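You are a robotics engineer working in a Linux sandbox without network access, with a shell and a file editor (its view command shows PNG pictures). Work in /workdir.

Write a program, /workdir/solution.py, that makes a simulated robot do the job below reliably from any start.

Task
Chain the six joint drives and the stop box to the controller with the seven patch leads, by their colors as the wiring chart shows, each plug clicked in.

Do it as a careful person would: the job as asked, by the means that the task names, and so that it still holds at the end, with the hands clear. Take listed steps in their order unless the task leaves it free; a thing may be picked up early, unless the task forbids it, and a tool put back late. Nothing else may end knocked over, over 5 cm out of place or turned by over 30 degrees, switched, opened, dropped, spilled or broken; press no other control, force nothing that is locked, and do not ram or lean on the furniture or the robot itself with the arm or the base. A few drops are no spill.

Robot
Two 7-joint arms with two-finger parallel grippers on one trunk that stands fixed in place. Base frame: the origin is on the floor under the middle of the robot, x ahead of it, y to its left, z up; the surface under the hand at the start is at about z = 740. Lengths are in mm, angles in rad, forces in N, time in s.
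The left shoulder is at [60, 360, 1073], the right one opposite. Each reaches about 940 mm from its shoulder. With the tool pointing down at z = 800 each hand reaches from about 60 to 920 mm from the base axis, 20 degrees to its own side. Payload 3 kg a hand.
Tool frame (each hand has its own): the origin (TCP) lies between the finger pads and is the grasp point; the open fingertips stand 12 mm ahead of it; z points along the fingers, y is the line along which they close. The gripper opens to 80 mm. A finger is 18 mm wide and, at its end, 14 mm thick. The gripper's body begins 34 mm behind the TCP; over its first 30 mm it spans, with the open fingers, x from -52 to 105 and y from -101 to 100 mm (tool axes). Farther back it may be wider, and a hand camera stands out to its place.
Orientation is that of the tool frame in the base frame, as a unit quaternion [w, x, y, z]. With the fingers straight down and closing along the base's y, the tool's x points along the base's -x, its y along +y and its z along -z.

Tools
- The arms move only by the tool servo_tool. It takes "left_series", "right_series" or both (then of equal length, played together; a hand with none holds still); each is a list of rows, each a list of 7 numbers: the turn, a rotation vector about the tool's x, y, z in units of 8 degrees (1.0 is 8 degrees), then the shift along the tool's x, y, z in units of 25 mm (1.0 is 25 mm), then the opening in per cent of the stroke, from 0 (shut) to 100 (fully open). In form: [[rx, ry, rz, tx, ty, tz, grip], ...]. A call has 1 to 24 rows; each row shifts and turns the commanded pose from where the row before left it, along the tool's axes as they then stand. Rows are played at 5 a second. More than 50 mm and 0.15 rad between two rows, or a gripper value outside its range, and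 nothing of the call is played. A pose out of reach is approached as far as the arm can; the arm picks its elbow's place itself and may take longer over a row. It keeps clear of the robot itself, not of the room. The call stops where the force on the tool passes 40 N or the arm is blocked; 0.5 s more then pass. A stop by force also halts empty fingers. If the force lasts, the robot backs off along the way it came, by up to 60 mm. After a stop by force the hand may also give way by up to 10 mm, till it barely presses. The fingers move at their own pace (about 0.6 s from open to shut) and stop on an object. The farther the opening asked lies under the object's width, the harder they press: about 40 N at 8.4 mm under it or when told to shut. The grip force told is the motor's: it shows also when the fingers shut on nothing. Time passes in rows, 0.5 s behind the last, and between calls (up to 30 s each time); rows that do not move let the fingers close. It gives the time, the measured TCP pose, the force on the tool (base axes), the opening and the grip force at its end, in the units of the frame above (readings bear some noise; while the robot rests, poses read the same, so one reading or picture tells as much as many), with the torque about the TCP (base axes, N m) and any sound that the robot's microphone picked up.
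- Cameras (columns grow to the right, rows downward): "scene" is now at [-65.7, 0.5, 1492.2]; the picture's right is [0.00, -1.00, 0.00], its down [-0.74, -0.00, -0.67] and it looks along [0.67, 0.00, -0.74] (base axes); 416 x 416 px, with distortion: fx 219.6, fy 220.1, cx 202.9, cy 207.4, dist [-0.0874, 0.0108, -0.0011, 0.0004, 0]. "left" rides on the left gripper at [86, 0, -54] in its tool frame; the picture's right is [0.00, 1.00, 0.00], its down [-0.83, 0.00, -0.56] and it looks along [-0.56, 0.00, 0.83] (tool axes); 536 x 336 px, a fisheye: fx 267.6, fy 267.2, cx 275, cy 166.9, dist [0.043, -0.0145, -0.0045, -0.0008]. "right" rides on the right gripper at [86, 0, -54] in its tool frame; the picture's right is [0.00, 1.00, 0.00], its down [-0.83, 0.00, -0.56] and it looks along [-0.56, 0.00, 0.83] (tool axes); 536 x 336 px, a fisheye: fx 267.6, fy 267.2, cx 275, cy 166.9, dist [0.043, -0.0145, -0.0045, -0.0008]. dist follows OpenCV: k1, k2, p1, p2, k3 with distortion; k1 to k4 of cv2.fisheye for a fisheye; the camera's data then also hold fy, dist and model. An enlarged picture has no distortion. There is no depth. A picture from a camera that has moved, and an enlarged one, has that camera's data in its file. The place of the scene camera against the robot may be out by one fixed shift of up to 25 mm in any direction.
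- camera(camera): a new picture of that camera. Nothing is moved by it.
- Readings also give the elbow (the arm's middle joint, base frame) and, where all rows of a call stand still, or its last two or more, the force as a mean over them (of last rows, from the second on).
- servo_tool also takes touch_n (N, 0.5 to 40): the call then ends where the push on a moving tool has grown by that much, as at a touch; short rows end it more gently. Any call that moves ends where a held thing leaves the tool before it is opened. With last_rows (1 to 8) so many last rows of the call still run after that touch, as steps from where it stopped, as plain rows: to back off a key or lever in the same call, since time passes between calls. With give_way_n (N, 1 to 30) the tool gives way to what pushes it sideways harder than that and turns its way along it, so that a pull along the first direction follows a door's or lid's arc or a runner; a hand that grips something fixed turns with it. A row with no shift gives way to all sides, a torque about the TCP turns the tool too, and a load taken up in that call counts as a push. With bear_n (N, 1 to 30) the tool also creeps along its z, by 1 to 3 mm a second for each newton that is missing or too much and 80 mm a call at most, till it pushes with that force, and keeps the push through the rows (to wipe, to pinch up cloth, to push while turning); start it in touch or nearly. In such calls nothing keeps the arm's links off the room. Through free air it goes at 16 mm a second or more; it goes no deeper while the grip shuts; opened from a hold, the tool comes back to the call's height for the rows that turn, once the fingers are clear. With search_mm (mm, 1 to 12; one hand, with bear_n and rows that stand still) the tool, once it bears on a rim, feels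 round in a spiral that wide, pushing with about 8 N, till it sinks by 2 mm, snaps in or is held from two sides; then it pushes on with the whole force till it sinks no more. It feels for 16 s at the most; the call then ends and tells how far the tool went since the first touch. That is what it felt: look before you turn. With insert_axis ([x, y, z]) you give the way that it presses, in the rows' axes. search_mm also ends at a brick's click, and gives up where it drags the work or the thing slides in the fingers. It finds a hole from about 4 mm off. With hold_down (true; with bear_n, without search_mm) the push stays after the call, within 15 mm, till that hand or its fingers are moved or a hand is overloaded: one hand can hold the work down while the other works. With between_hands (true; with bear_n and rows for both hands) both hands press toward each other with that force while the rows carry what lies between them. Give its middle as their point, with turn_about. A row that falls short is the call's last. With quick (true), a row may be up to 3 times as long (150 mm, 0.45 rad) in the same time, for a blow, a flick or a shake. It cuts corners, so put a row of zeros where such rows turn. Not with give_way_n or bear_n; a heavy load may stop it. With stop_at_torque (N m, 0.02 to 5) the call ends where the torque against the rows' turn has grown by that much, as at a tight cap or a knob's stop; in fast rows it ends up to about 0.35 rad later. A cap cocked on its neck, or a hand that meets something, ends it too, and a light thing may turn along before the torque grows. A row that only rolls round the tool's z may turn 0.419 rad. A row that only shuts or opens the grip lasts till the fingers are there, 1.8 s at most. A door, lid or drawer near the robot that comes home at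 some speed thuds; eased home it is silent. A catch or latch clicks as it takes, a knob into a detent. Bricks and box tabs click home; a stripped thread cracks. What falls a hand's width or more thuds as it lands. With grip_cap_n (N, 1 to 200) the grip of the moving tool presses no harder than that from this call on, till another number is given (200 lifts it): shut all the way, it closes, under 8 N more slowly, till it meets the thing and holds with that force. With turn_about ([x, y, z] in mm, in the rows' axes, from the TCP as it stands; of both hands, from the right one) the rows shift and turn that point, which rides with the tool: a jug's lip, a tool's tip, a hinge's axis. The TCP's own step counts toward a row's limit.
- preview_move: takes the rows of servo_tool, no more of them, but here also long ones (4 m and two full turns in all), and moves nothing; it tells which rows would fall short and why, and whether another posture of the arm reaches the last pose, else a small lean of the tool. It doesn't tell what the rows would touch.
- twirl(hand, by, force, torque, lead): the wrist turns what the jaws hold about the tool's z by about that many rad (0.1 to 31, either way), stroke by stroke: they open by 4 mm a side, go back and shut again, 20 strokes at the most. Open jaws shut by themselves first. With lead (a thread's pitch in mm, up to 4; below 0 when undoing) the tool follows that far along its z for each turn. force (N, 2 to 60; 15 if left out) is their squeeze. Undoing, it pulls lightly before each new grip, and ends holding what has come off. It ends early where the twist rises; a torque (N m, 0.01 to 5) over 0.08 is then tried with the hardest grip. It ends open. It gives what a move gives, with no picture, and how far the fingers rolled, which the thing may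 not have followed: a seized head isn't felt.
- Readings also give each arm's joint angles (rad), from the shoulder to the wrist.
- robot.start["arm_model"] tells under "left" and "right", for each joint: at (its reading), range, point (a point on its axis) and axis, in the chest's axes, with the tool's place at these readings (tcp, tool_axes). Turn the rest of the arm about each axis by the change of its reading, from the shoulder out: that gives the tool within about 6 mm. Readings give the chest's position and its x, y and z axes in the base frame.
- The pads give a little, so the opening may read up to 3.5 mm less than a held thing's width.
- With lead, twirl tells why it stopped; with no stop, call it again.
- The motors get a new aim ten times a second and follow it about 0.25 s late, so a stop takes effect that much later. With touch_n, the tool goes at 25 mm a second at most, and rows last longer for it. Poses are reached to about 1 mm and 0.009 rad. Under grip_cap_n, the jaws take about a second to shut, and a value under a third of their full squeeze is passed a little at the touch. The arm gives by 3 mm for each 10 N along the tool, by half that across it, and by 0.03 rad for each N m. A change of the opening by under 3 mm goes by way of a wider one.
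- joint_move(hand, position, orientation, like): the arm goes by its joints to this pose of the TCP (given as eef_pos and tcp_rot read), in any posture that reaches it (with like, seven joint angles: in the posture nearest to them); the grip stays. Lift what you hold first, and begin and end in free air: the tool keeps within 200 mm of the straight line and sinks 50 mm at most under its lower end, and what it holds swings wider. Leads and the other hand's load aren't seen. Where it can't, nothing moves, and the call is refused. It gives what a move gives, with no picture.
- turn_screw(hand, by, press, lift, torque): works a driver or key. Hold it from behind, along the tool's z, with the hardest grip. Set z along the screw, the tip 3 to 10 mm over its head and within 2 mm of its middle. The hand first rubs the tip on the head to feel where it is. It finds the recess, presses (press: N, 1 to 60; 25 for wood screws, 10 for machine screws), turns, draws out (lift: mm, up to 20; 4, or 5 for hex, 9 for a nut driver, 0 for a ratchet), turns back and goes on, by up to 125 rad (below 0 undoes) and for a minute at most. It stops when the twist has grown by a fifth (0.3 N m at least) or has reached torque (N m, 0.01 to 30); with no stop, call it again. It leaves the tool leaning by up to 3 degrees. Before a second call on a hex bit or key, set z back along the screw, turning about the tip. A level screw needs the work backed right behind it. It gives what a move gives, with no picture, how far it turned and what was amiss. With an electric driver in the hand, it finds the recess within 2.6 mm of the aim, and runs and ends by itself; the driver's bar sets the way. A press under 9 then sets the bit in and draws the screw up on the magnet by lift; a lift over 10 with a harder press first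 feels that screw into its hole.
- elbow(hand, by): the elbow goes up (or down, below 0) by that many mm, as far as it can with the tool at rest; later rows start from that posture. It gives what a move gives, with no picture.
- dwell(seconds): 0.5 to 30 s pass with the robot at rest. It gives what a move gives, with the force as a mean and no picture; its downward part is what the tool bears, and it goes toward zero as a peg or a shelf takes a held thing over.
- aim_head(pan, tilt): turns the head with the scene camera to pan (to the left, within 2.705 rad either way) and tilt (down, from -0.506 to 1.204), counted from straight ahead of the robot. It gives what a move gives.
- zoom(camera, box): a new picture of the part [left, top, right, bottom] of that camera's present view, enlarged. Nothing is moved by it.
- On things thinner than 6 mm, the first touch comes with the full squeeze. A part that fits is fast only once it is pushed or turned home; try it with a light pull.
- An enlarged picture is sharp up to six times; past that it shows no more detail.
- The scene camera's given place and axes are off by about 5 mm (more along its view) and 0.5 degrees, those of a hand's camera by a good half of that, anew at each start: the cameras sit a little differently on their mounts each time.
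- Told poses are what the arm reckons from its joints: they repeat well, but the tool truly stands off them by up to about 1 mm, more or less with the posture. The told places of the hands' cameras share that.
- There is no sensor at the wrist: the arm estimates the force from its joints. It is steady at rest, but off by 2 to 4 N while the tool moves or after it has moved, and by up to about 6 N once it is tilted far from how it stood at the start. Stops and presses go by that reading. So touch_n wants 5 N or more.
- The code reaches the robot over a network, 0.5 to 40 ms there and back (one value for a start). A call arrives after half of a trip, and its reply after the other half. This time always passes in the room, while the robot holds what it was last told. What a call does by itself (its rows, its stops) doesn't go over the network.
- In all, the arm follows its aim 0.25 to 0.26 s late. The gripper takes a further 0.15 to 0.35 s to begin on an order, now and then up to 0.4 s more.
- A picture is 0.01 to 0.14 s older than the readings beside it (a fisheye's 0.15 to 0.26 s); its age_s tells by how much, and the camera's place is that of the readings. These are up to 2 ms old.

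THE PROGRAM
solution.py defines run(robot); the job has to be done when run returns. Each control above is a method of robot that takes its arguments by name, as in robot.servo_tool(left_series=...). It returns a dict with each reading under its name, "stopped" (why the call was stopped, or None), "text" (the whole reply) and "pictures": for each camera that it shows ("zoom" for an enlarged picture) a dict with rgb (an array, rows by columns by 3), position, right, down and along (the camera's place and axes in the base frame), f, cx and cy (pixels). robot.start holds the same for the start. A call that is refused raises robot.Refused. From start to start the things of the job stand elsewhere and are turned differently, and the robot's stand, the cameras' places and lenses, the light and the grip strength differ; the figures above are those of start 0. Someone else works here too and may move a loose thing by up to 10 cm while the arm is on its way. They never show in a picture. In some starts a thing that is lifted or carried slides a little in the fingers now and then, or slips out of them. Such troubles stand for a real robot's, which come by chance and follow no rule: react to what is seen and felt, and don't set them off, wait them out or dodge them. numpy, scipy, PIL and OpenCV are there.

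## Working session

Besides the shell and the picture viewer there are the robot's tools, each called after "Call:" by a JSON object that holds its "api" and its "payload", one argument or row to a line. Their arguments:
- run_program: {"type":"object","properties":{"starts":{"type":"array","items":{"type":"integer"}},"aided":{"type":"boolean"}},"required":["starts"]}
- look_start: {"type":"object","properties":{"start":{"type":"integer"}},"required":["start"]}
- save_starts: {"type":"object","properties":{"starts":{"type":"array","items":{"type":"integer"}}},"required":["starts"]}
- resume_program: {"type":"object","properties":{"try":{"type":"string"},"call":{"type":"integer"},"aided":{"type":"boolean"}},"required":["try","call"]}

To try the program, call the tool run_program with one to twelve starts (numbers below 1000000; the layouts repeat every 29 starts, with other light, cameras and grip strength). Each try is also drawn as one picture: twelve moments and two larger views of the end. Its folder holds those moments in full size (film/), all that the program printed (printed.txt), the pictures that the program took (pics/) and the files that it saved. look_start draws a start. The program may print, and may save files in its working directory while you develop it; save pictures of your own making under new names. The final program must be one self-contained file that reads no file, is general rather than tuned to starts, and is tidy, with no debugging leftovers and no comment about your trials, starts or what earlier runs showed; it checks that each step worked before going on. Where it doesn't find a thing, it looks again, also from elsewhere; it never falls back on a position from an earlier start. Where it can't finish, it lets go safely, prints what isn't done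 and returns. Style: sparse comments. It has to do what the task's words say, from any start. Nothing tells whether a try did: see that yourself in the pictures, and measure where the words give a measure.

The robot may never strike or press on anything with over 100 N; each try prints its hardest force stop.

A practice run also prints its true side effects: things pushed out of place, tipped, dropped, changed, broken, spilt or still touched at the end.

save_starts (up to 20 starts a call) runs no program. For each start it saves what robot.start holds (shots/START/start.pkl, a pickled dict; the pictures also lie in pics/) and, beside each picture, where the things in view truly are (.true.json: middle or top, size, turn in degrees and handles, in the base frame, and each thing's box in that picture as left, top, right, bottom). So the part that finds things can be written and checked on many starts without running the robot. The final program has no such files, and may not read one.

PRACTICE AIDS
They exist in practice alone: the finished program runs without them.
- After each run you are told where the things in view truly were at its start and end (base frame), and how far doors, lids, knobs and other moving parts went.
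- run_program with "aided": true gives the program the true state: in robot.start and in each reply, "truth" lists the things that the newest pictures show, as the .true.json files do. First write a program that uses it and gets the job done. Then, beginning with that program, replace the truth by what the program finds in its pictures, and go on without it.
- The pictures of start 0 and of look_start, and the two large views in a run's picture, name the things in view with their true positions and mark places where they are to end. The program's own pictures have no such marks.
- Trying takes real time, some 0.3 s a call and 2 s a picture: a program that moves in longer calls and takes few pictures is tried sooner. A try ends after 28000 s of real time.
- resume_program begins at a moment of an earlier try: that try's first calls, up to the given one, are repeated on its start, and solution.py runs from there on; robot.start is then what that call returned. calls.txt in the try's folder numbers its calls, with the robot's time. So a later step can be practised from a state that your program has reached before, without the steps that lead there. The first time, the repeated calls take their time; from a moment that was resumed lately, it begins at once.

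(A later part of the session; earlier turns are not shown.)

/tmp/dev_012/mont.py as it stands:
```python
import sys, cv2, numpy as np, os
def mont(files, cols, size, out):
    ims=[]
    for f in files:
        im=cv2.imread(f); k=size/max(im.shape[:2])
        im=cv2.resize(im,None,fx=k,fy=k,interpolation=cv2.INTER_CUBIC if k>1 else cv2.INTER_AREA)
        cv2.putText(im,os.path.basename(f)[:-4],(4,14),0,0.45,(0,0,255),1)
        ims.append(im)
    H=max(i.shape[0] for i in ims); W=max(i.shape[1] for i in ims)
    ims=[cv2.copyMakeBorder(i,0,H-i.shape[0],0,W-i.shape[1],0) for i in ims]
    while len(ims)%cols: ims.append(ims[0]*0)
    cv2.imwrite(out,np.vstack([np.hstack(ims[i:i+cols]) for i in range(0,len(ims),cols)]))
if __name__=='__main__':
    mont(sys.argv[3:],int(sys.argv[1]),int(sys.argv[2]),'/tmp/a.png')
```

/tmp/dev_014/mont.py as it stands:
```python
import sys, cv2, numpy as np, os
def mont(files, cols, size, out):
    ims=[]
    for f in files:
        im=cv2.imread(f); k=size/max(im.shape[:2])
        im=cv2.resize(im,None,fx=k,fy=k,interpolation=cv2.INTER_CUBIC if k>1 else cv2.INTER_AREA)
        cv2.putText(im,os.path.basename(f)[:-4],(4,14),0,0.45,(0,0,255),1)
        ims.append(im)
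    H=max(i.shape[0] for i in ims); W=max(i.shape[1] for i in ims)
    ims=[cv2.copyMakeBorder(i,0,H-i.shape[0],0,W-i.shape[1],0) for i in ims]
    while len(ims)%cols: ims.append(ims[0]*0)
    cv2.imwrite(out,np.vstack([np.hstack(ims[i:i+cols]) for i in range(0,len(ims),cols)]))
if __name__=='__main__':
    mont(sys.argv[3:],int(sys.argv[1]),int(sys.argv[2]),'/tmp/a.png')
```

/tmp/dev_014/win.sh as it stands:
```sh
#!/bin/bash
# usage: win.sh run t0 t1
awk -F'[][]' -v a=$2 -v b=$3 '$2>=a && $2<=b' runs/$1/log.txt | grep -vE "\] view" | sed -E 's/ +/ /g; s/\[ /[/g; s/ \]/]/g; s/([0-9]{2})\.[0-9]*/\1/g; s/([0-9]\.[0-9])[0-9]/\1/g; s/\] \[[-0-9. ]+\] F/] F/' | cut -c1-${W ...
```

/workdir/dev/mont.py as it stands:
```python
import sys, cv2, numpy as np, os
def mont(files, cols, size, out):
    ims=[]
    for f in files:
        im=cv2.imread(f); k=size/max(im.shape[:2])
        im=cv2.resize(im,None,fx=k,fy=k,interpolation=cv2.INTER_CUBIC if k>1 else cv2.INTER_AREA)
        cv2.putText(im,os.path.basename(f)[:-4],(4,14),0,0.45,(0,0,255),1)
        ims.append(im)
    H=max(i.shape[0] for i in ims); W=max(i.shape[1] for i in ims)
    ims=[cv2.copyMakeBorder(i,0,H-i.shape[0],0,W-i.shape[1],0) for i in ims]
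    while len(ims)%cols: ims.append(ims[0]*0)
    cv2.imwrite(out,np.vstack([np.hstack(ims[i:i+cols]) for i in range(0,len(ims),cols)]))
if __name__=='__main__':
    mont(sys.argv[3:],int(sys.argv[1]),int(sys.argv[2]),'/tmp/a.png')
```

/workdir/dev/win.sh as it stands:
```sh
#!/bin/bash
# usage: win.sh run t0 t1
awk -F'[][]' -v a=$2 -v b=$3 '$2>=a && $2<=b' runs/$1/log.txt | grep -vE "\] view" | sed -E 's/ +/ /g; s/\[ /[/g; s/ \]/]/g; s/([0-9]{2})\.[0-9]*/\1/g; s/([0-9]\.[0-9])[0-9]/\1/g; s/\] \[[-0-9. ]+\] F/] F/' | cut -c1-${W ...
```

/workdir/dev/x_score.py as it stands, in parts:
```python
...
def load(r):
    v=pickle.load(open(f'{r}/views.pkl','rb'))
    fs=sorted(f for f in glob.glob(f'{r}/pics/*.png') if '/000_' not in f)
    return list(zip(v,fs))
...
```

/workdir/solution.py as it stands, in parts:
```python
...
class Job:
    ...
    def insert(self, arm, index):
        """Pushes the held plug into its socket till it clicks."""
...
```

View /tmp/a.png

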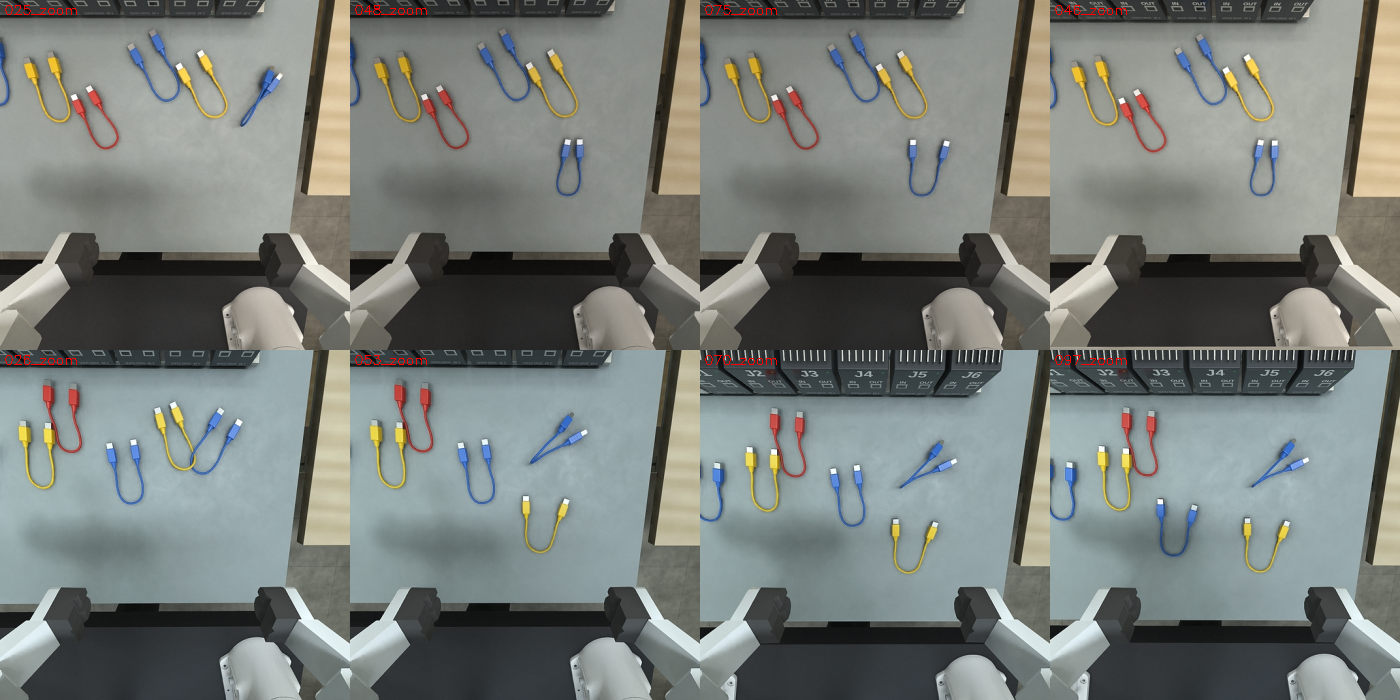

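```bash
cd /workdir; ls runs | sed 's/_start.*//' | uniq -c | tail -4; tail -18 solution.py | head -6; W=160 dev/win.sh 016_start114 62 127 | grep -vE "swing|survey" | head -40; python3 - <<'E'
import cv2,numpy as np,glob,pickle
import sys; sys.path.insert(0,'dev')
from mont import mont
r='016_start114'
v=pickle.load(open(f'runs/{r}/views.pkl','rb'))
fs=sorted(f for f in glob.glob(f'runs/{r}/pics/*.png') if '/000_' not in f)
close=[f for x,f in zip(v,fs) if x['n'] in (9,12)]
ims=[]
for n in (8,11,17):
    im=cv2.imread(f'runs/{r}/survey{n:03d}.png')[30:190,430:590]
    cv2.imwrite(f'/tmp/s{n}.png',cv2.resize(im,None,fx=2.5,fy=2.5,interpolation=cv2.INTER_NEAREST))
mont(close+[f'/tmp/s{n}.png' for n in (8,11,17)],3,400,'/tmp/a.png')
E
```

```text
     12 013
     12 014
     12 015
      8 016




def run(robot):
    job = Job(robot)
[62] left at [471 266 1126] err [0.8 0.1 -0.6] F [-0.5 -0.0 -1.1] w 79 j [0.3 -0.6 -0.0 2.6 -0.2 0.7 -2.7] 
[62] PARK blue right [-102 -592 -45] -37 0.0
[67] right at [558 -231 861] err [0.7 0.8 -0.0] F [-1.5 0.5 1.2] w 34 j [0.3 0.2 -0.1 2.5 -0.8 0.0 -2.1] 
[67] fit 12 q 0.8 world [639 -227 749] ypr [-36 6.0 1.4]
[67] grip plan 0.0 [637 -224 759] 34 cable False yaw -36 lean 22 room 5.1
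[70] right at [637 -224 781] err [0.5 1.3 -0.2] F [-3.6 -1.1 0.5] w 34 j [0.4 0.6 -0.2 2.1 -0.6 0.2 -1.5] 
[71] right STOP stopped in row 5 (right hand): the force on the tool changed by as much as was asked; the commanded pose now lies on the row's line, as far alon
[71] TROUBLE the fingers met something on their way down
[73] right opening 47 w 47 F [-0.5 0.3 1.2] None
[74] right at [622 -223 830] err [-0.1 -0.6 -0.3] F [-1.6 -0.6 0.3] w 47 j [0.4 0.4 -0.2 2.2 -0.6 0.3 -1.5] 
[75] right at [622 -223 951] err [-1. -0.6 -0.3] F [-2.6 -1.5 0.5] w 47 j [0.4 0.1 -0.1 2.2 -0.5 0.5 -1.7] 
[79] right at [521 -98 1126] err [0.0 0.1 -0.7] F [0.1 -1.1 -0.5] w 79 j [0.4 -0.2 0.1 2.3 -0.2 0.7 -2.4] 
[81] left at [521 311 1126] err [-0.1 -0.1 0.1] F [-0.9 -0.6 -1.2] w 79 j [0.1 -0.4 -0.0 2.5 -0.1 0.7 -2.9] 
[81] PARK blue left [-166 -379 -45] 9.0 0.0
[85] right at [540 -500 1130] err [0.2 0.1 -0.2] F [-0.4 -1.1 0.5] w 79 j [0.1 -0.3 -0.3 2.4 -0.3 0.7 -2.6] 
[90] left at [496 -34 861] err [-0.2 -0.1 0.2] F [-0.5 -1.3 -1.3] w 33 j [1.1 0.4 -0.3 2.2 -0.4 0.2 -1.9] 
[90] fit 15 q 1.0 world [577 -16 745] ypr [7.8 -2.5 0.7]
[90] grip plan 0.0 [574 -16 756] 34 cable False yaw 7.8 lean 22 room 2.5
[92] left at [574 -16 778] err [-0.3 -0.8 0.7] F [-0.2 -0.9 -0.6] w 33 j [0.9 0.7 -0.3 2.0 -0.3 0.2 -1.9] 
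[93] left at [574 -16 756] err [-0.4 -0.4 0.2] F [-1.6 -1.8 -0.4] w 33 j [0.9 0.7 -0.3 2. -0.3 0.1 -1.9] 
[94] left opening 0 w 15 F [-1.4 -1.3 0.] None
[97] left at [574 -16 951] err [-0.3 0.5 0.0] F [-2. -0.6 -1.2] w 15 j [0.9 0.3 -0.3 2.0 -0.3 0.5 -2.0] 
[97] to [-230 -316 -45]
[99] left at [527 44 819] err [0.0 -0.2 -0.0] F [-1.5 -1.5 -0.6] w 15 j [0.9 0.4 -0.3 2.3 -0.3 0.1 -2.1] 
[100] left at [507 44 767] err [-0.5 -0.4 0.0] F [-0.5 -0.8 -0.8] w 15 j [0.9 0.5 -0.3 2.3 -0.3 -0.0 -2.0] 
[101] left at [507 44 759] err [-0.3 -0.3 0.2] F [-0.1 -1.4 0.4] w 15 j [0.9 0.6 -0.3 2.3 -0.3 -0.0 -2.0] 
[103] left opening 28 w 28 F [-0.2 -1.2 0.5] None
[104] left at [492 44 804] err [-0.4 -0.1 -0.3] F [-1.1 -1.7 -1.5] w 28 j [1.0 0.4 -0.4 2.4 -0.3 0.0 -2.1] 
[105] left at [492 44 951] err [-0.5 0.8 0.3] F [-0.2 -0.8 -1.2] w 28 j [1.0 0.0 -0.4 2.4 -0.4 0.4 -2.1] 
[110] left at [521 311 1126] err [-0.0 0.1 0.0] F [-1.4 -1.6 -0.6] w 79 j [0.1 -0.4 -0.0 2.5 -0.1 0.7 -2.9] 
[114] right at [521 -98 1126] err [0.2 0.7 -0.3] F [-1.2 0.4 1.4] w 79 j [0.4 -0.2 0.1 2.3 -0.2 0.7 -2.4] 
[114] PARK blue right [-187 -505 -45] 116 cable 26
[114] grip plan 26 [553 -143 752] 22 cable True yaw -63 lean 5.0 room 0.0
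[120] right at [553 -143 774] err [-0.0 0.1 0.7] F [-1.9 0. 1.3] w 21 j [0.9 0.6 -0.4 2.2 0.4 0.4 -1.8] 
[122] right at [553 -143 756] err [-0.3 0.5 0.6] F [-1.6 0.7 0.2] w 21 j [0.9 0.6 -0.4 2.2 0.4 0.4 -1.8] 
[123] right at [553 -143 752] err [-0.3 -0.2 0.2] F [-1.1 1.2 0.4] w 21 j [0.9 0.6 -0.4 2.2 0.4 0.3 -1.8] 
[124] right opening 0 w 0.0 F [0.0 1.6 0.2] None
[124] TROUBLE the fingers did not get a good hold
[125] right opening 13 w 12 F [-0.0 1.3 0.2] None
```

View /tmp/a.png

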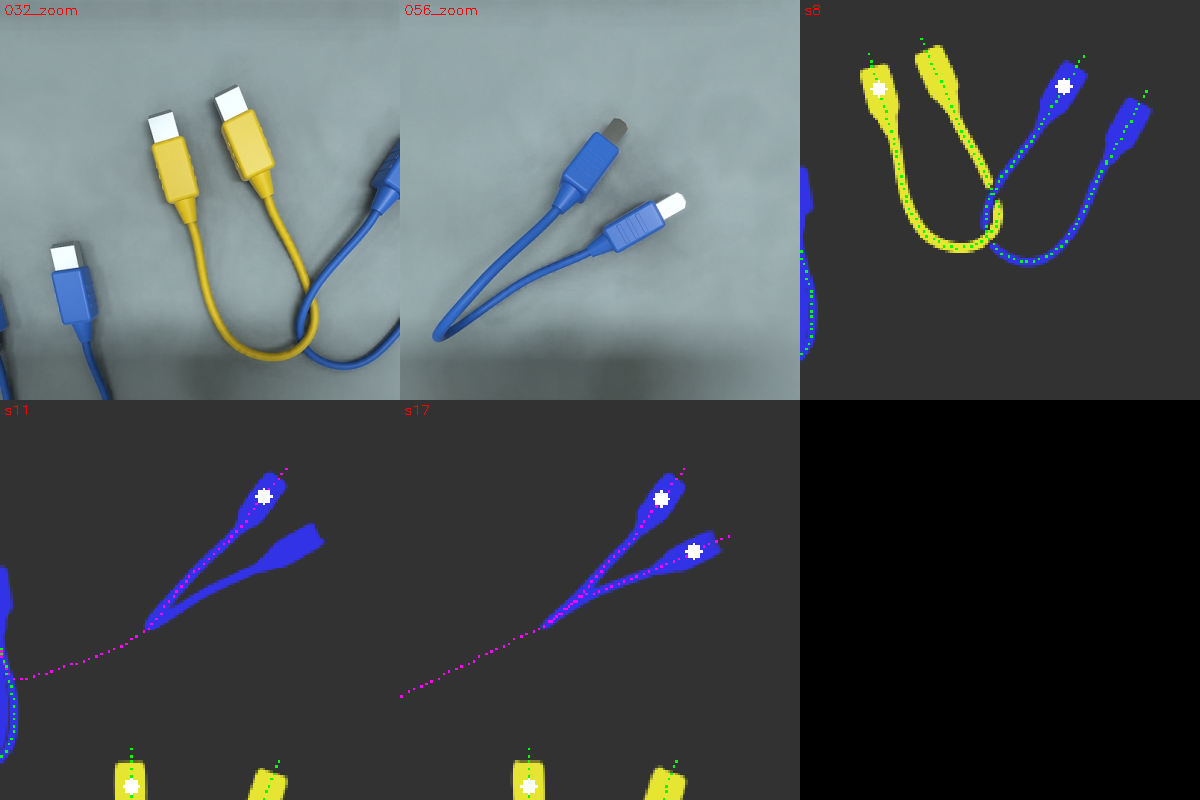

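```bash
cd /workdir; ls dev; wc -l dev/p*.py; cat dev/p5_leads.py
```

```text
base.py
build.py
devtools.py
ed.py
geo.py
jl.py
lg.sh
lib.py
mont.py
p1_geom.py
p2_cal.py
p3_rail.py
p4_plugs.py
p5_leads.py
p6_arm.py
p7_job.py
t_detect.py
t_dims.py
t_edge.py
t_fit.py
tr.sh
util.py
win.sh
x_bend.py
x_flip.py
x_reach.py
x_score.py
  147 dev/p1_geom.py
   42 dev/p2_cal.py
  138 dev/p3_rail.py
  194 dev/p4_plugs.py
  101 dev/p5_leads.py
  182 dev/p6_arm.py
  567 dev/p7_job.py
 1371 total


# ---------------------------------------------------------------- loose leads

def on_table(xy, heading):
    """A plug lying flat, in the rail's frame."""
    return Frame([xy[0], xy[1], 7 - SOCKET_HEIGHT], attitude(heading))


class Lead:
    """A lead on the table, in the rail's frame: its plugs (the left one first) and the points that it covers."""

    def __init__(self, top, colour, plugs, cable, merit, heap=False):
        self.colour, self.merit, self.heap = colour, merit, heap
        self.plugs = sorted(plugs, key=lambda plug: -sum(plug.p[:2] @ p.R[:2, 1] for p in plugs))
        along = np.arange(BOOT_END, TIP, 2.0)
        radius = np.where(along > 13, 6.0, np.where(along > -15, 8.0, 4.5)) * (1 + heap)
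        self.points = np.vstack([p.out(patch(along, [0], [0]))[:, :2] for p in plugs] + [cable])
        self.radius = np.r_[np.tile(radius, len(plugs)), np.full(len(cable), CABLE_RADIUS)]
        self.cable = cable
        self.gaps = (1 - top.at(colour, self.points)) * (self.radius != 6.0) * top.at('seen', self.points) * (not heap)
        self.middle = self.points.mean(0)
        self.tidy = False
        if len(plugs) == 2:
            left, right = self.plugs
            self.tidy = left.into(right.p)[1] < -22 and abs(wrap(left.yaw - right.yaw)) < 60 * DEG

    def lies_on(self, other):
        apart = np.linalg.norm(self.points[:, None] - other.points, axis=2)
        hides = other.gaps[(apart < self.radius[:, None]).any(0)].sum()
        return hides > self.gaps[(apart < other.radius).any(1)].sum() + 0.5

    def within(self, frame, low, high):
        """Which of its points reach into a rectangle of that frame."""
        local = frame.into(np.c_[self.points, np.full(len(self.points), frame.p[2])])[:, :2]
        return np.linalg.norm(local - np.clip(local, low, high), axis=1) < self.radius

    def plug_near(self, spot):
        return min(self.plugs, key=lambda plug: np.linalg.norm(plug.p - spot.p))

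    def cable_spots(self):
        """Frames along the cable, each with its distance from the nearer plug."""
        for point in self.cable[2::5]:
            near = self.cable[np.linalg.norm(self.cable - point, axis=1) < 9]
            way = np.linalg.svd(near - near.mean(0))[2][0]
            spot = on_table(near.mean(0), np.arctan2(way[1], way[0]))
            yield spot, np.linalg.norm(spot.p - self.plug_near(spot).p)


def leads_in(top):
    leads = []
    for colour in sorted(set(CHART)):
        found = [f for f in top.plugs(colour) if np.linalg.norm(top.slant(f[1])) < 1.1]
        plugs = [on_table(middle, heading) for _, middle, heading in found]
        cables = [ndimage.zoom(top.trace(colour, middle, heading), (2, 1), order=1) for _, middle, heading in found]
        pairs = []
        for i, cable in enumerate(cables):
            for j, plug in enumerate(plugs):
                apart = np.linalg.norm(cable[72:] - plug.out([BOOT_END, 0, 0])[:2], axis=1)
                if i != j and apart.min() < 12:
                    path = cable[:73 + apart.argmin()]
                    pairs.append((min(found[i][0], found[j][0]) + top.at(colour, path).mean(), i, j, path))
        free = set(range(len(plugs)))
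        for merit, i, j, path in sorted(pairs, key=lambda pair: -pair[0]):
            if {i, j} <= free and merit > 1.1:
                free -= {i, j}
                leads.append(Lead(top, colour, [plugs[i], plugs[j]], path, merit + 1))
        for i in free:
            shown = np.nonzero(top.at(colour, cables[i]) > 0.5)[0]
            if found[i][0] > 0.7 and len(shown) > 10:
                leads.append(Lead(top, colour, [plugs[i]], cables[i][:shown[-1] + 1], found[i][0]))
    for lead in leads:
        lead.merit -= 0.5 * np.linalg.norm(top.slant(lead.middle))
    return leads


def heaps_in(top, colour):
    """Leads whose plugs lie too close to be told apart: patches of that colour with a thick and a thin part."""
    mask = (top.maps[colour] > 0.6).astype(np.uint8)
    thick = cv2.distanceTransform(mask, cv2.DIST_L2, 5) * top.CELL
    ridge = (mask > 0) & (thick > ndimage.maximum_filter(thick, 3) - 0.5)
    count, labels = cv2.connectedComponents(cv2.dilate(mask, np.ones((3, 3), np.uint8)))
    for k in np.nonzero(np.bincount(labels[mask > 0], minlength=count) * top.CELL ** 2 > 900)[0]:
        head, thin = (top.grid[(labels == k) & part] for part in (thick > 6, ridge & (thick < 5)))
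        if 4 < len(head) < 500 and np.linalg.norm(top.slant(head.mean(0))) < 1.1:
            apart = np.linalg.norm(thin - head.mean(0), axis=1)
            cable = thin[(apart > 28) & (apart < 150)]
            if len(cable) > 25 and np.mean(apart > 150) < 0.3:
                x, y = head.mean(0) - cable.mean(0)
                merit = -np.linalg.norm(top.slant(head.mean(0)))
                yield Lead(top, colour, [on_table(head.mean(0), np.arctan2(y, x))], cable, merit, heap=True)


def merge_leads(leads):
    """Each lead once, from the picture that shows it best."""
    kept = []
    for lead in sorted(leads, key=lambda lead: -lead.merit):
        others = [k.points for k in kept if k.colour == lead.colour]
        if not others or np.mean(np.linalg.norm(lead.points[:, None] - np.vstack(others), axis=2).min(1) < 9) < 0.6:
            kept.append(lead)
    return kept
```

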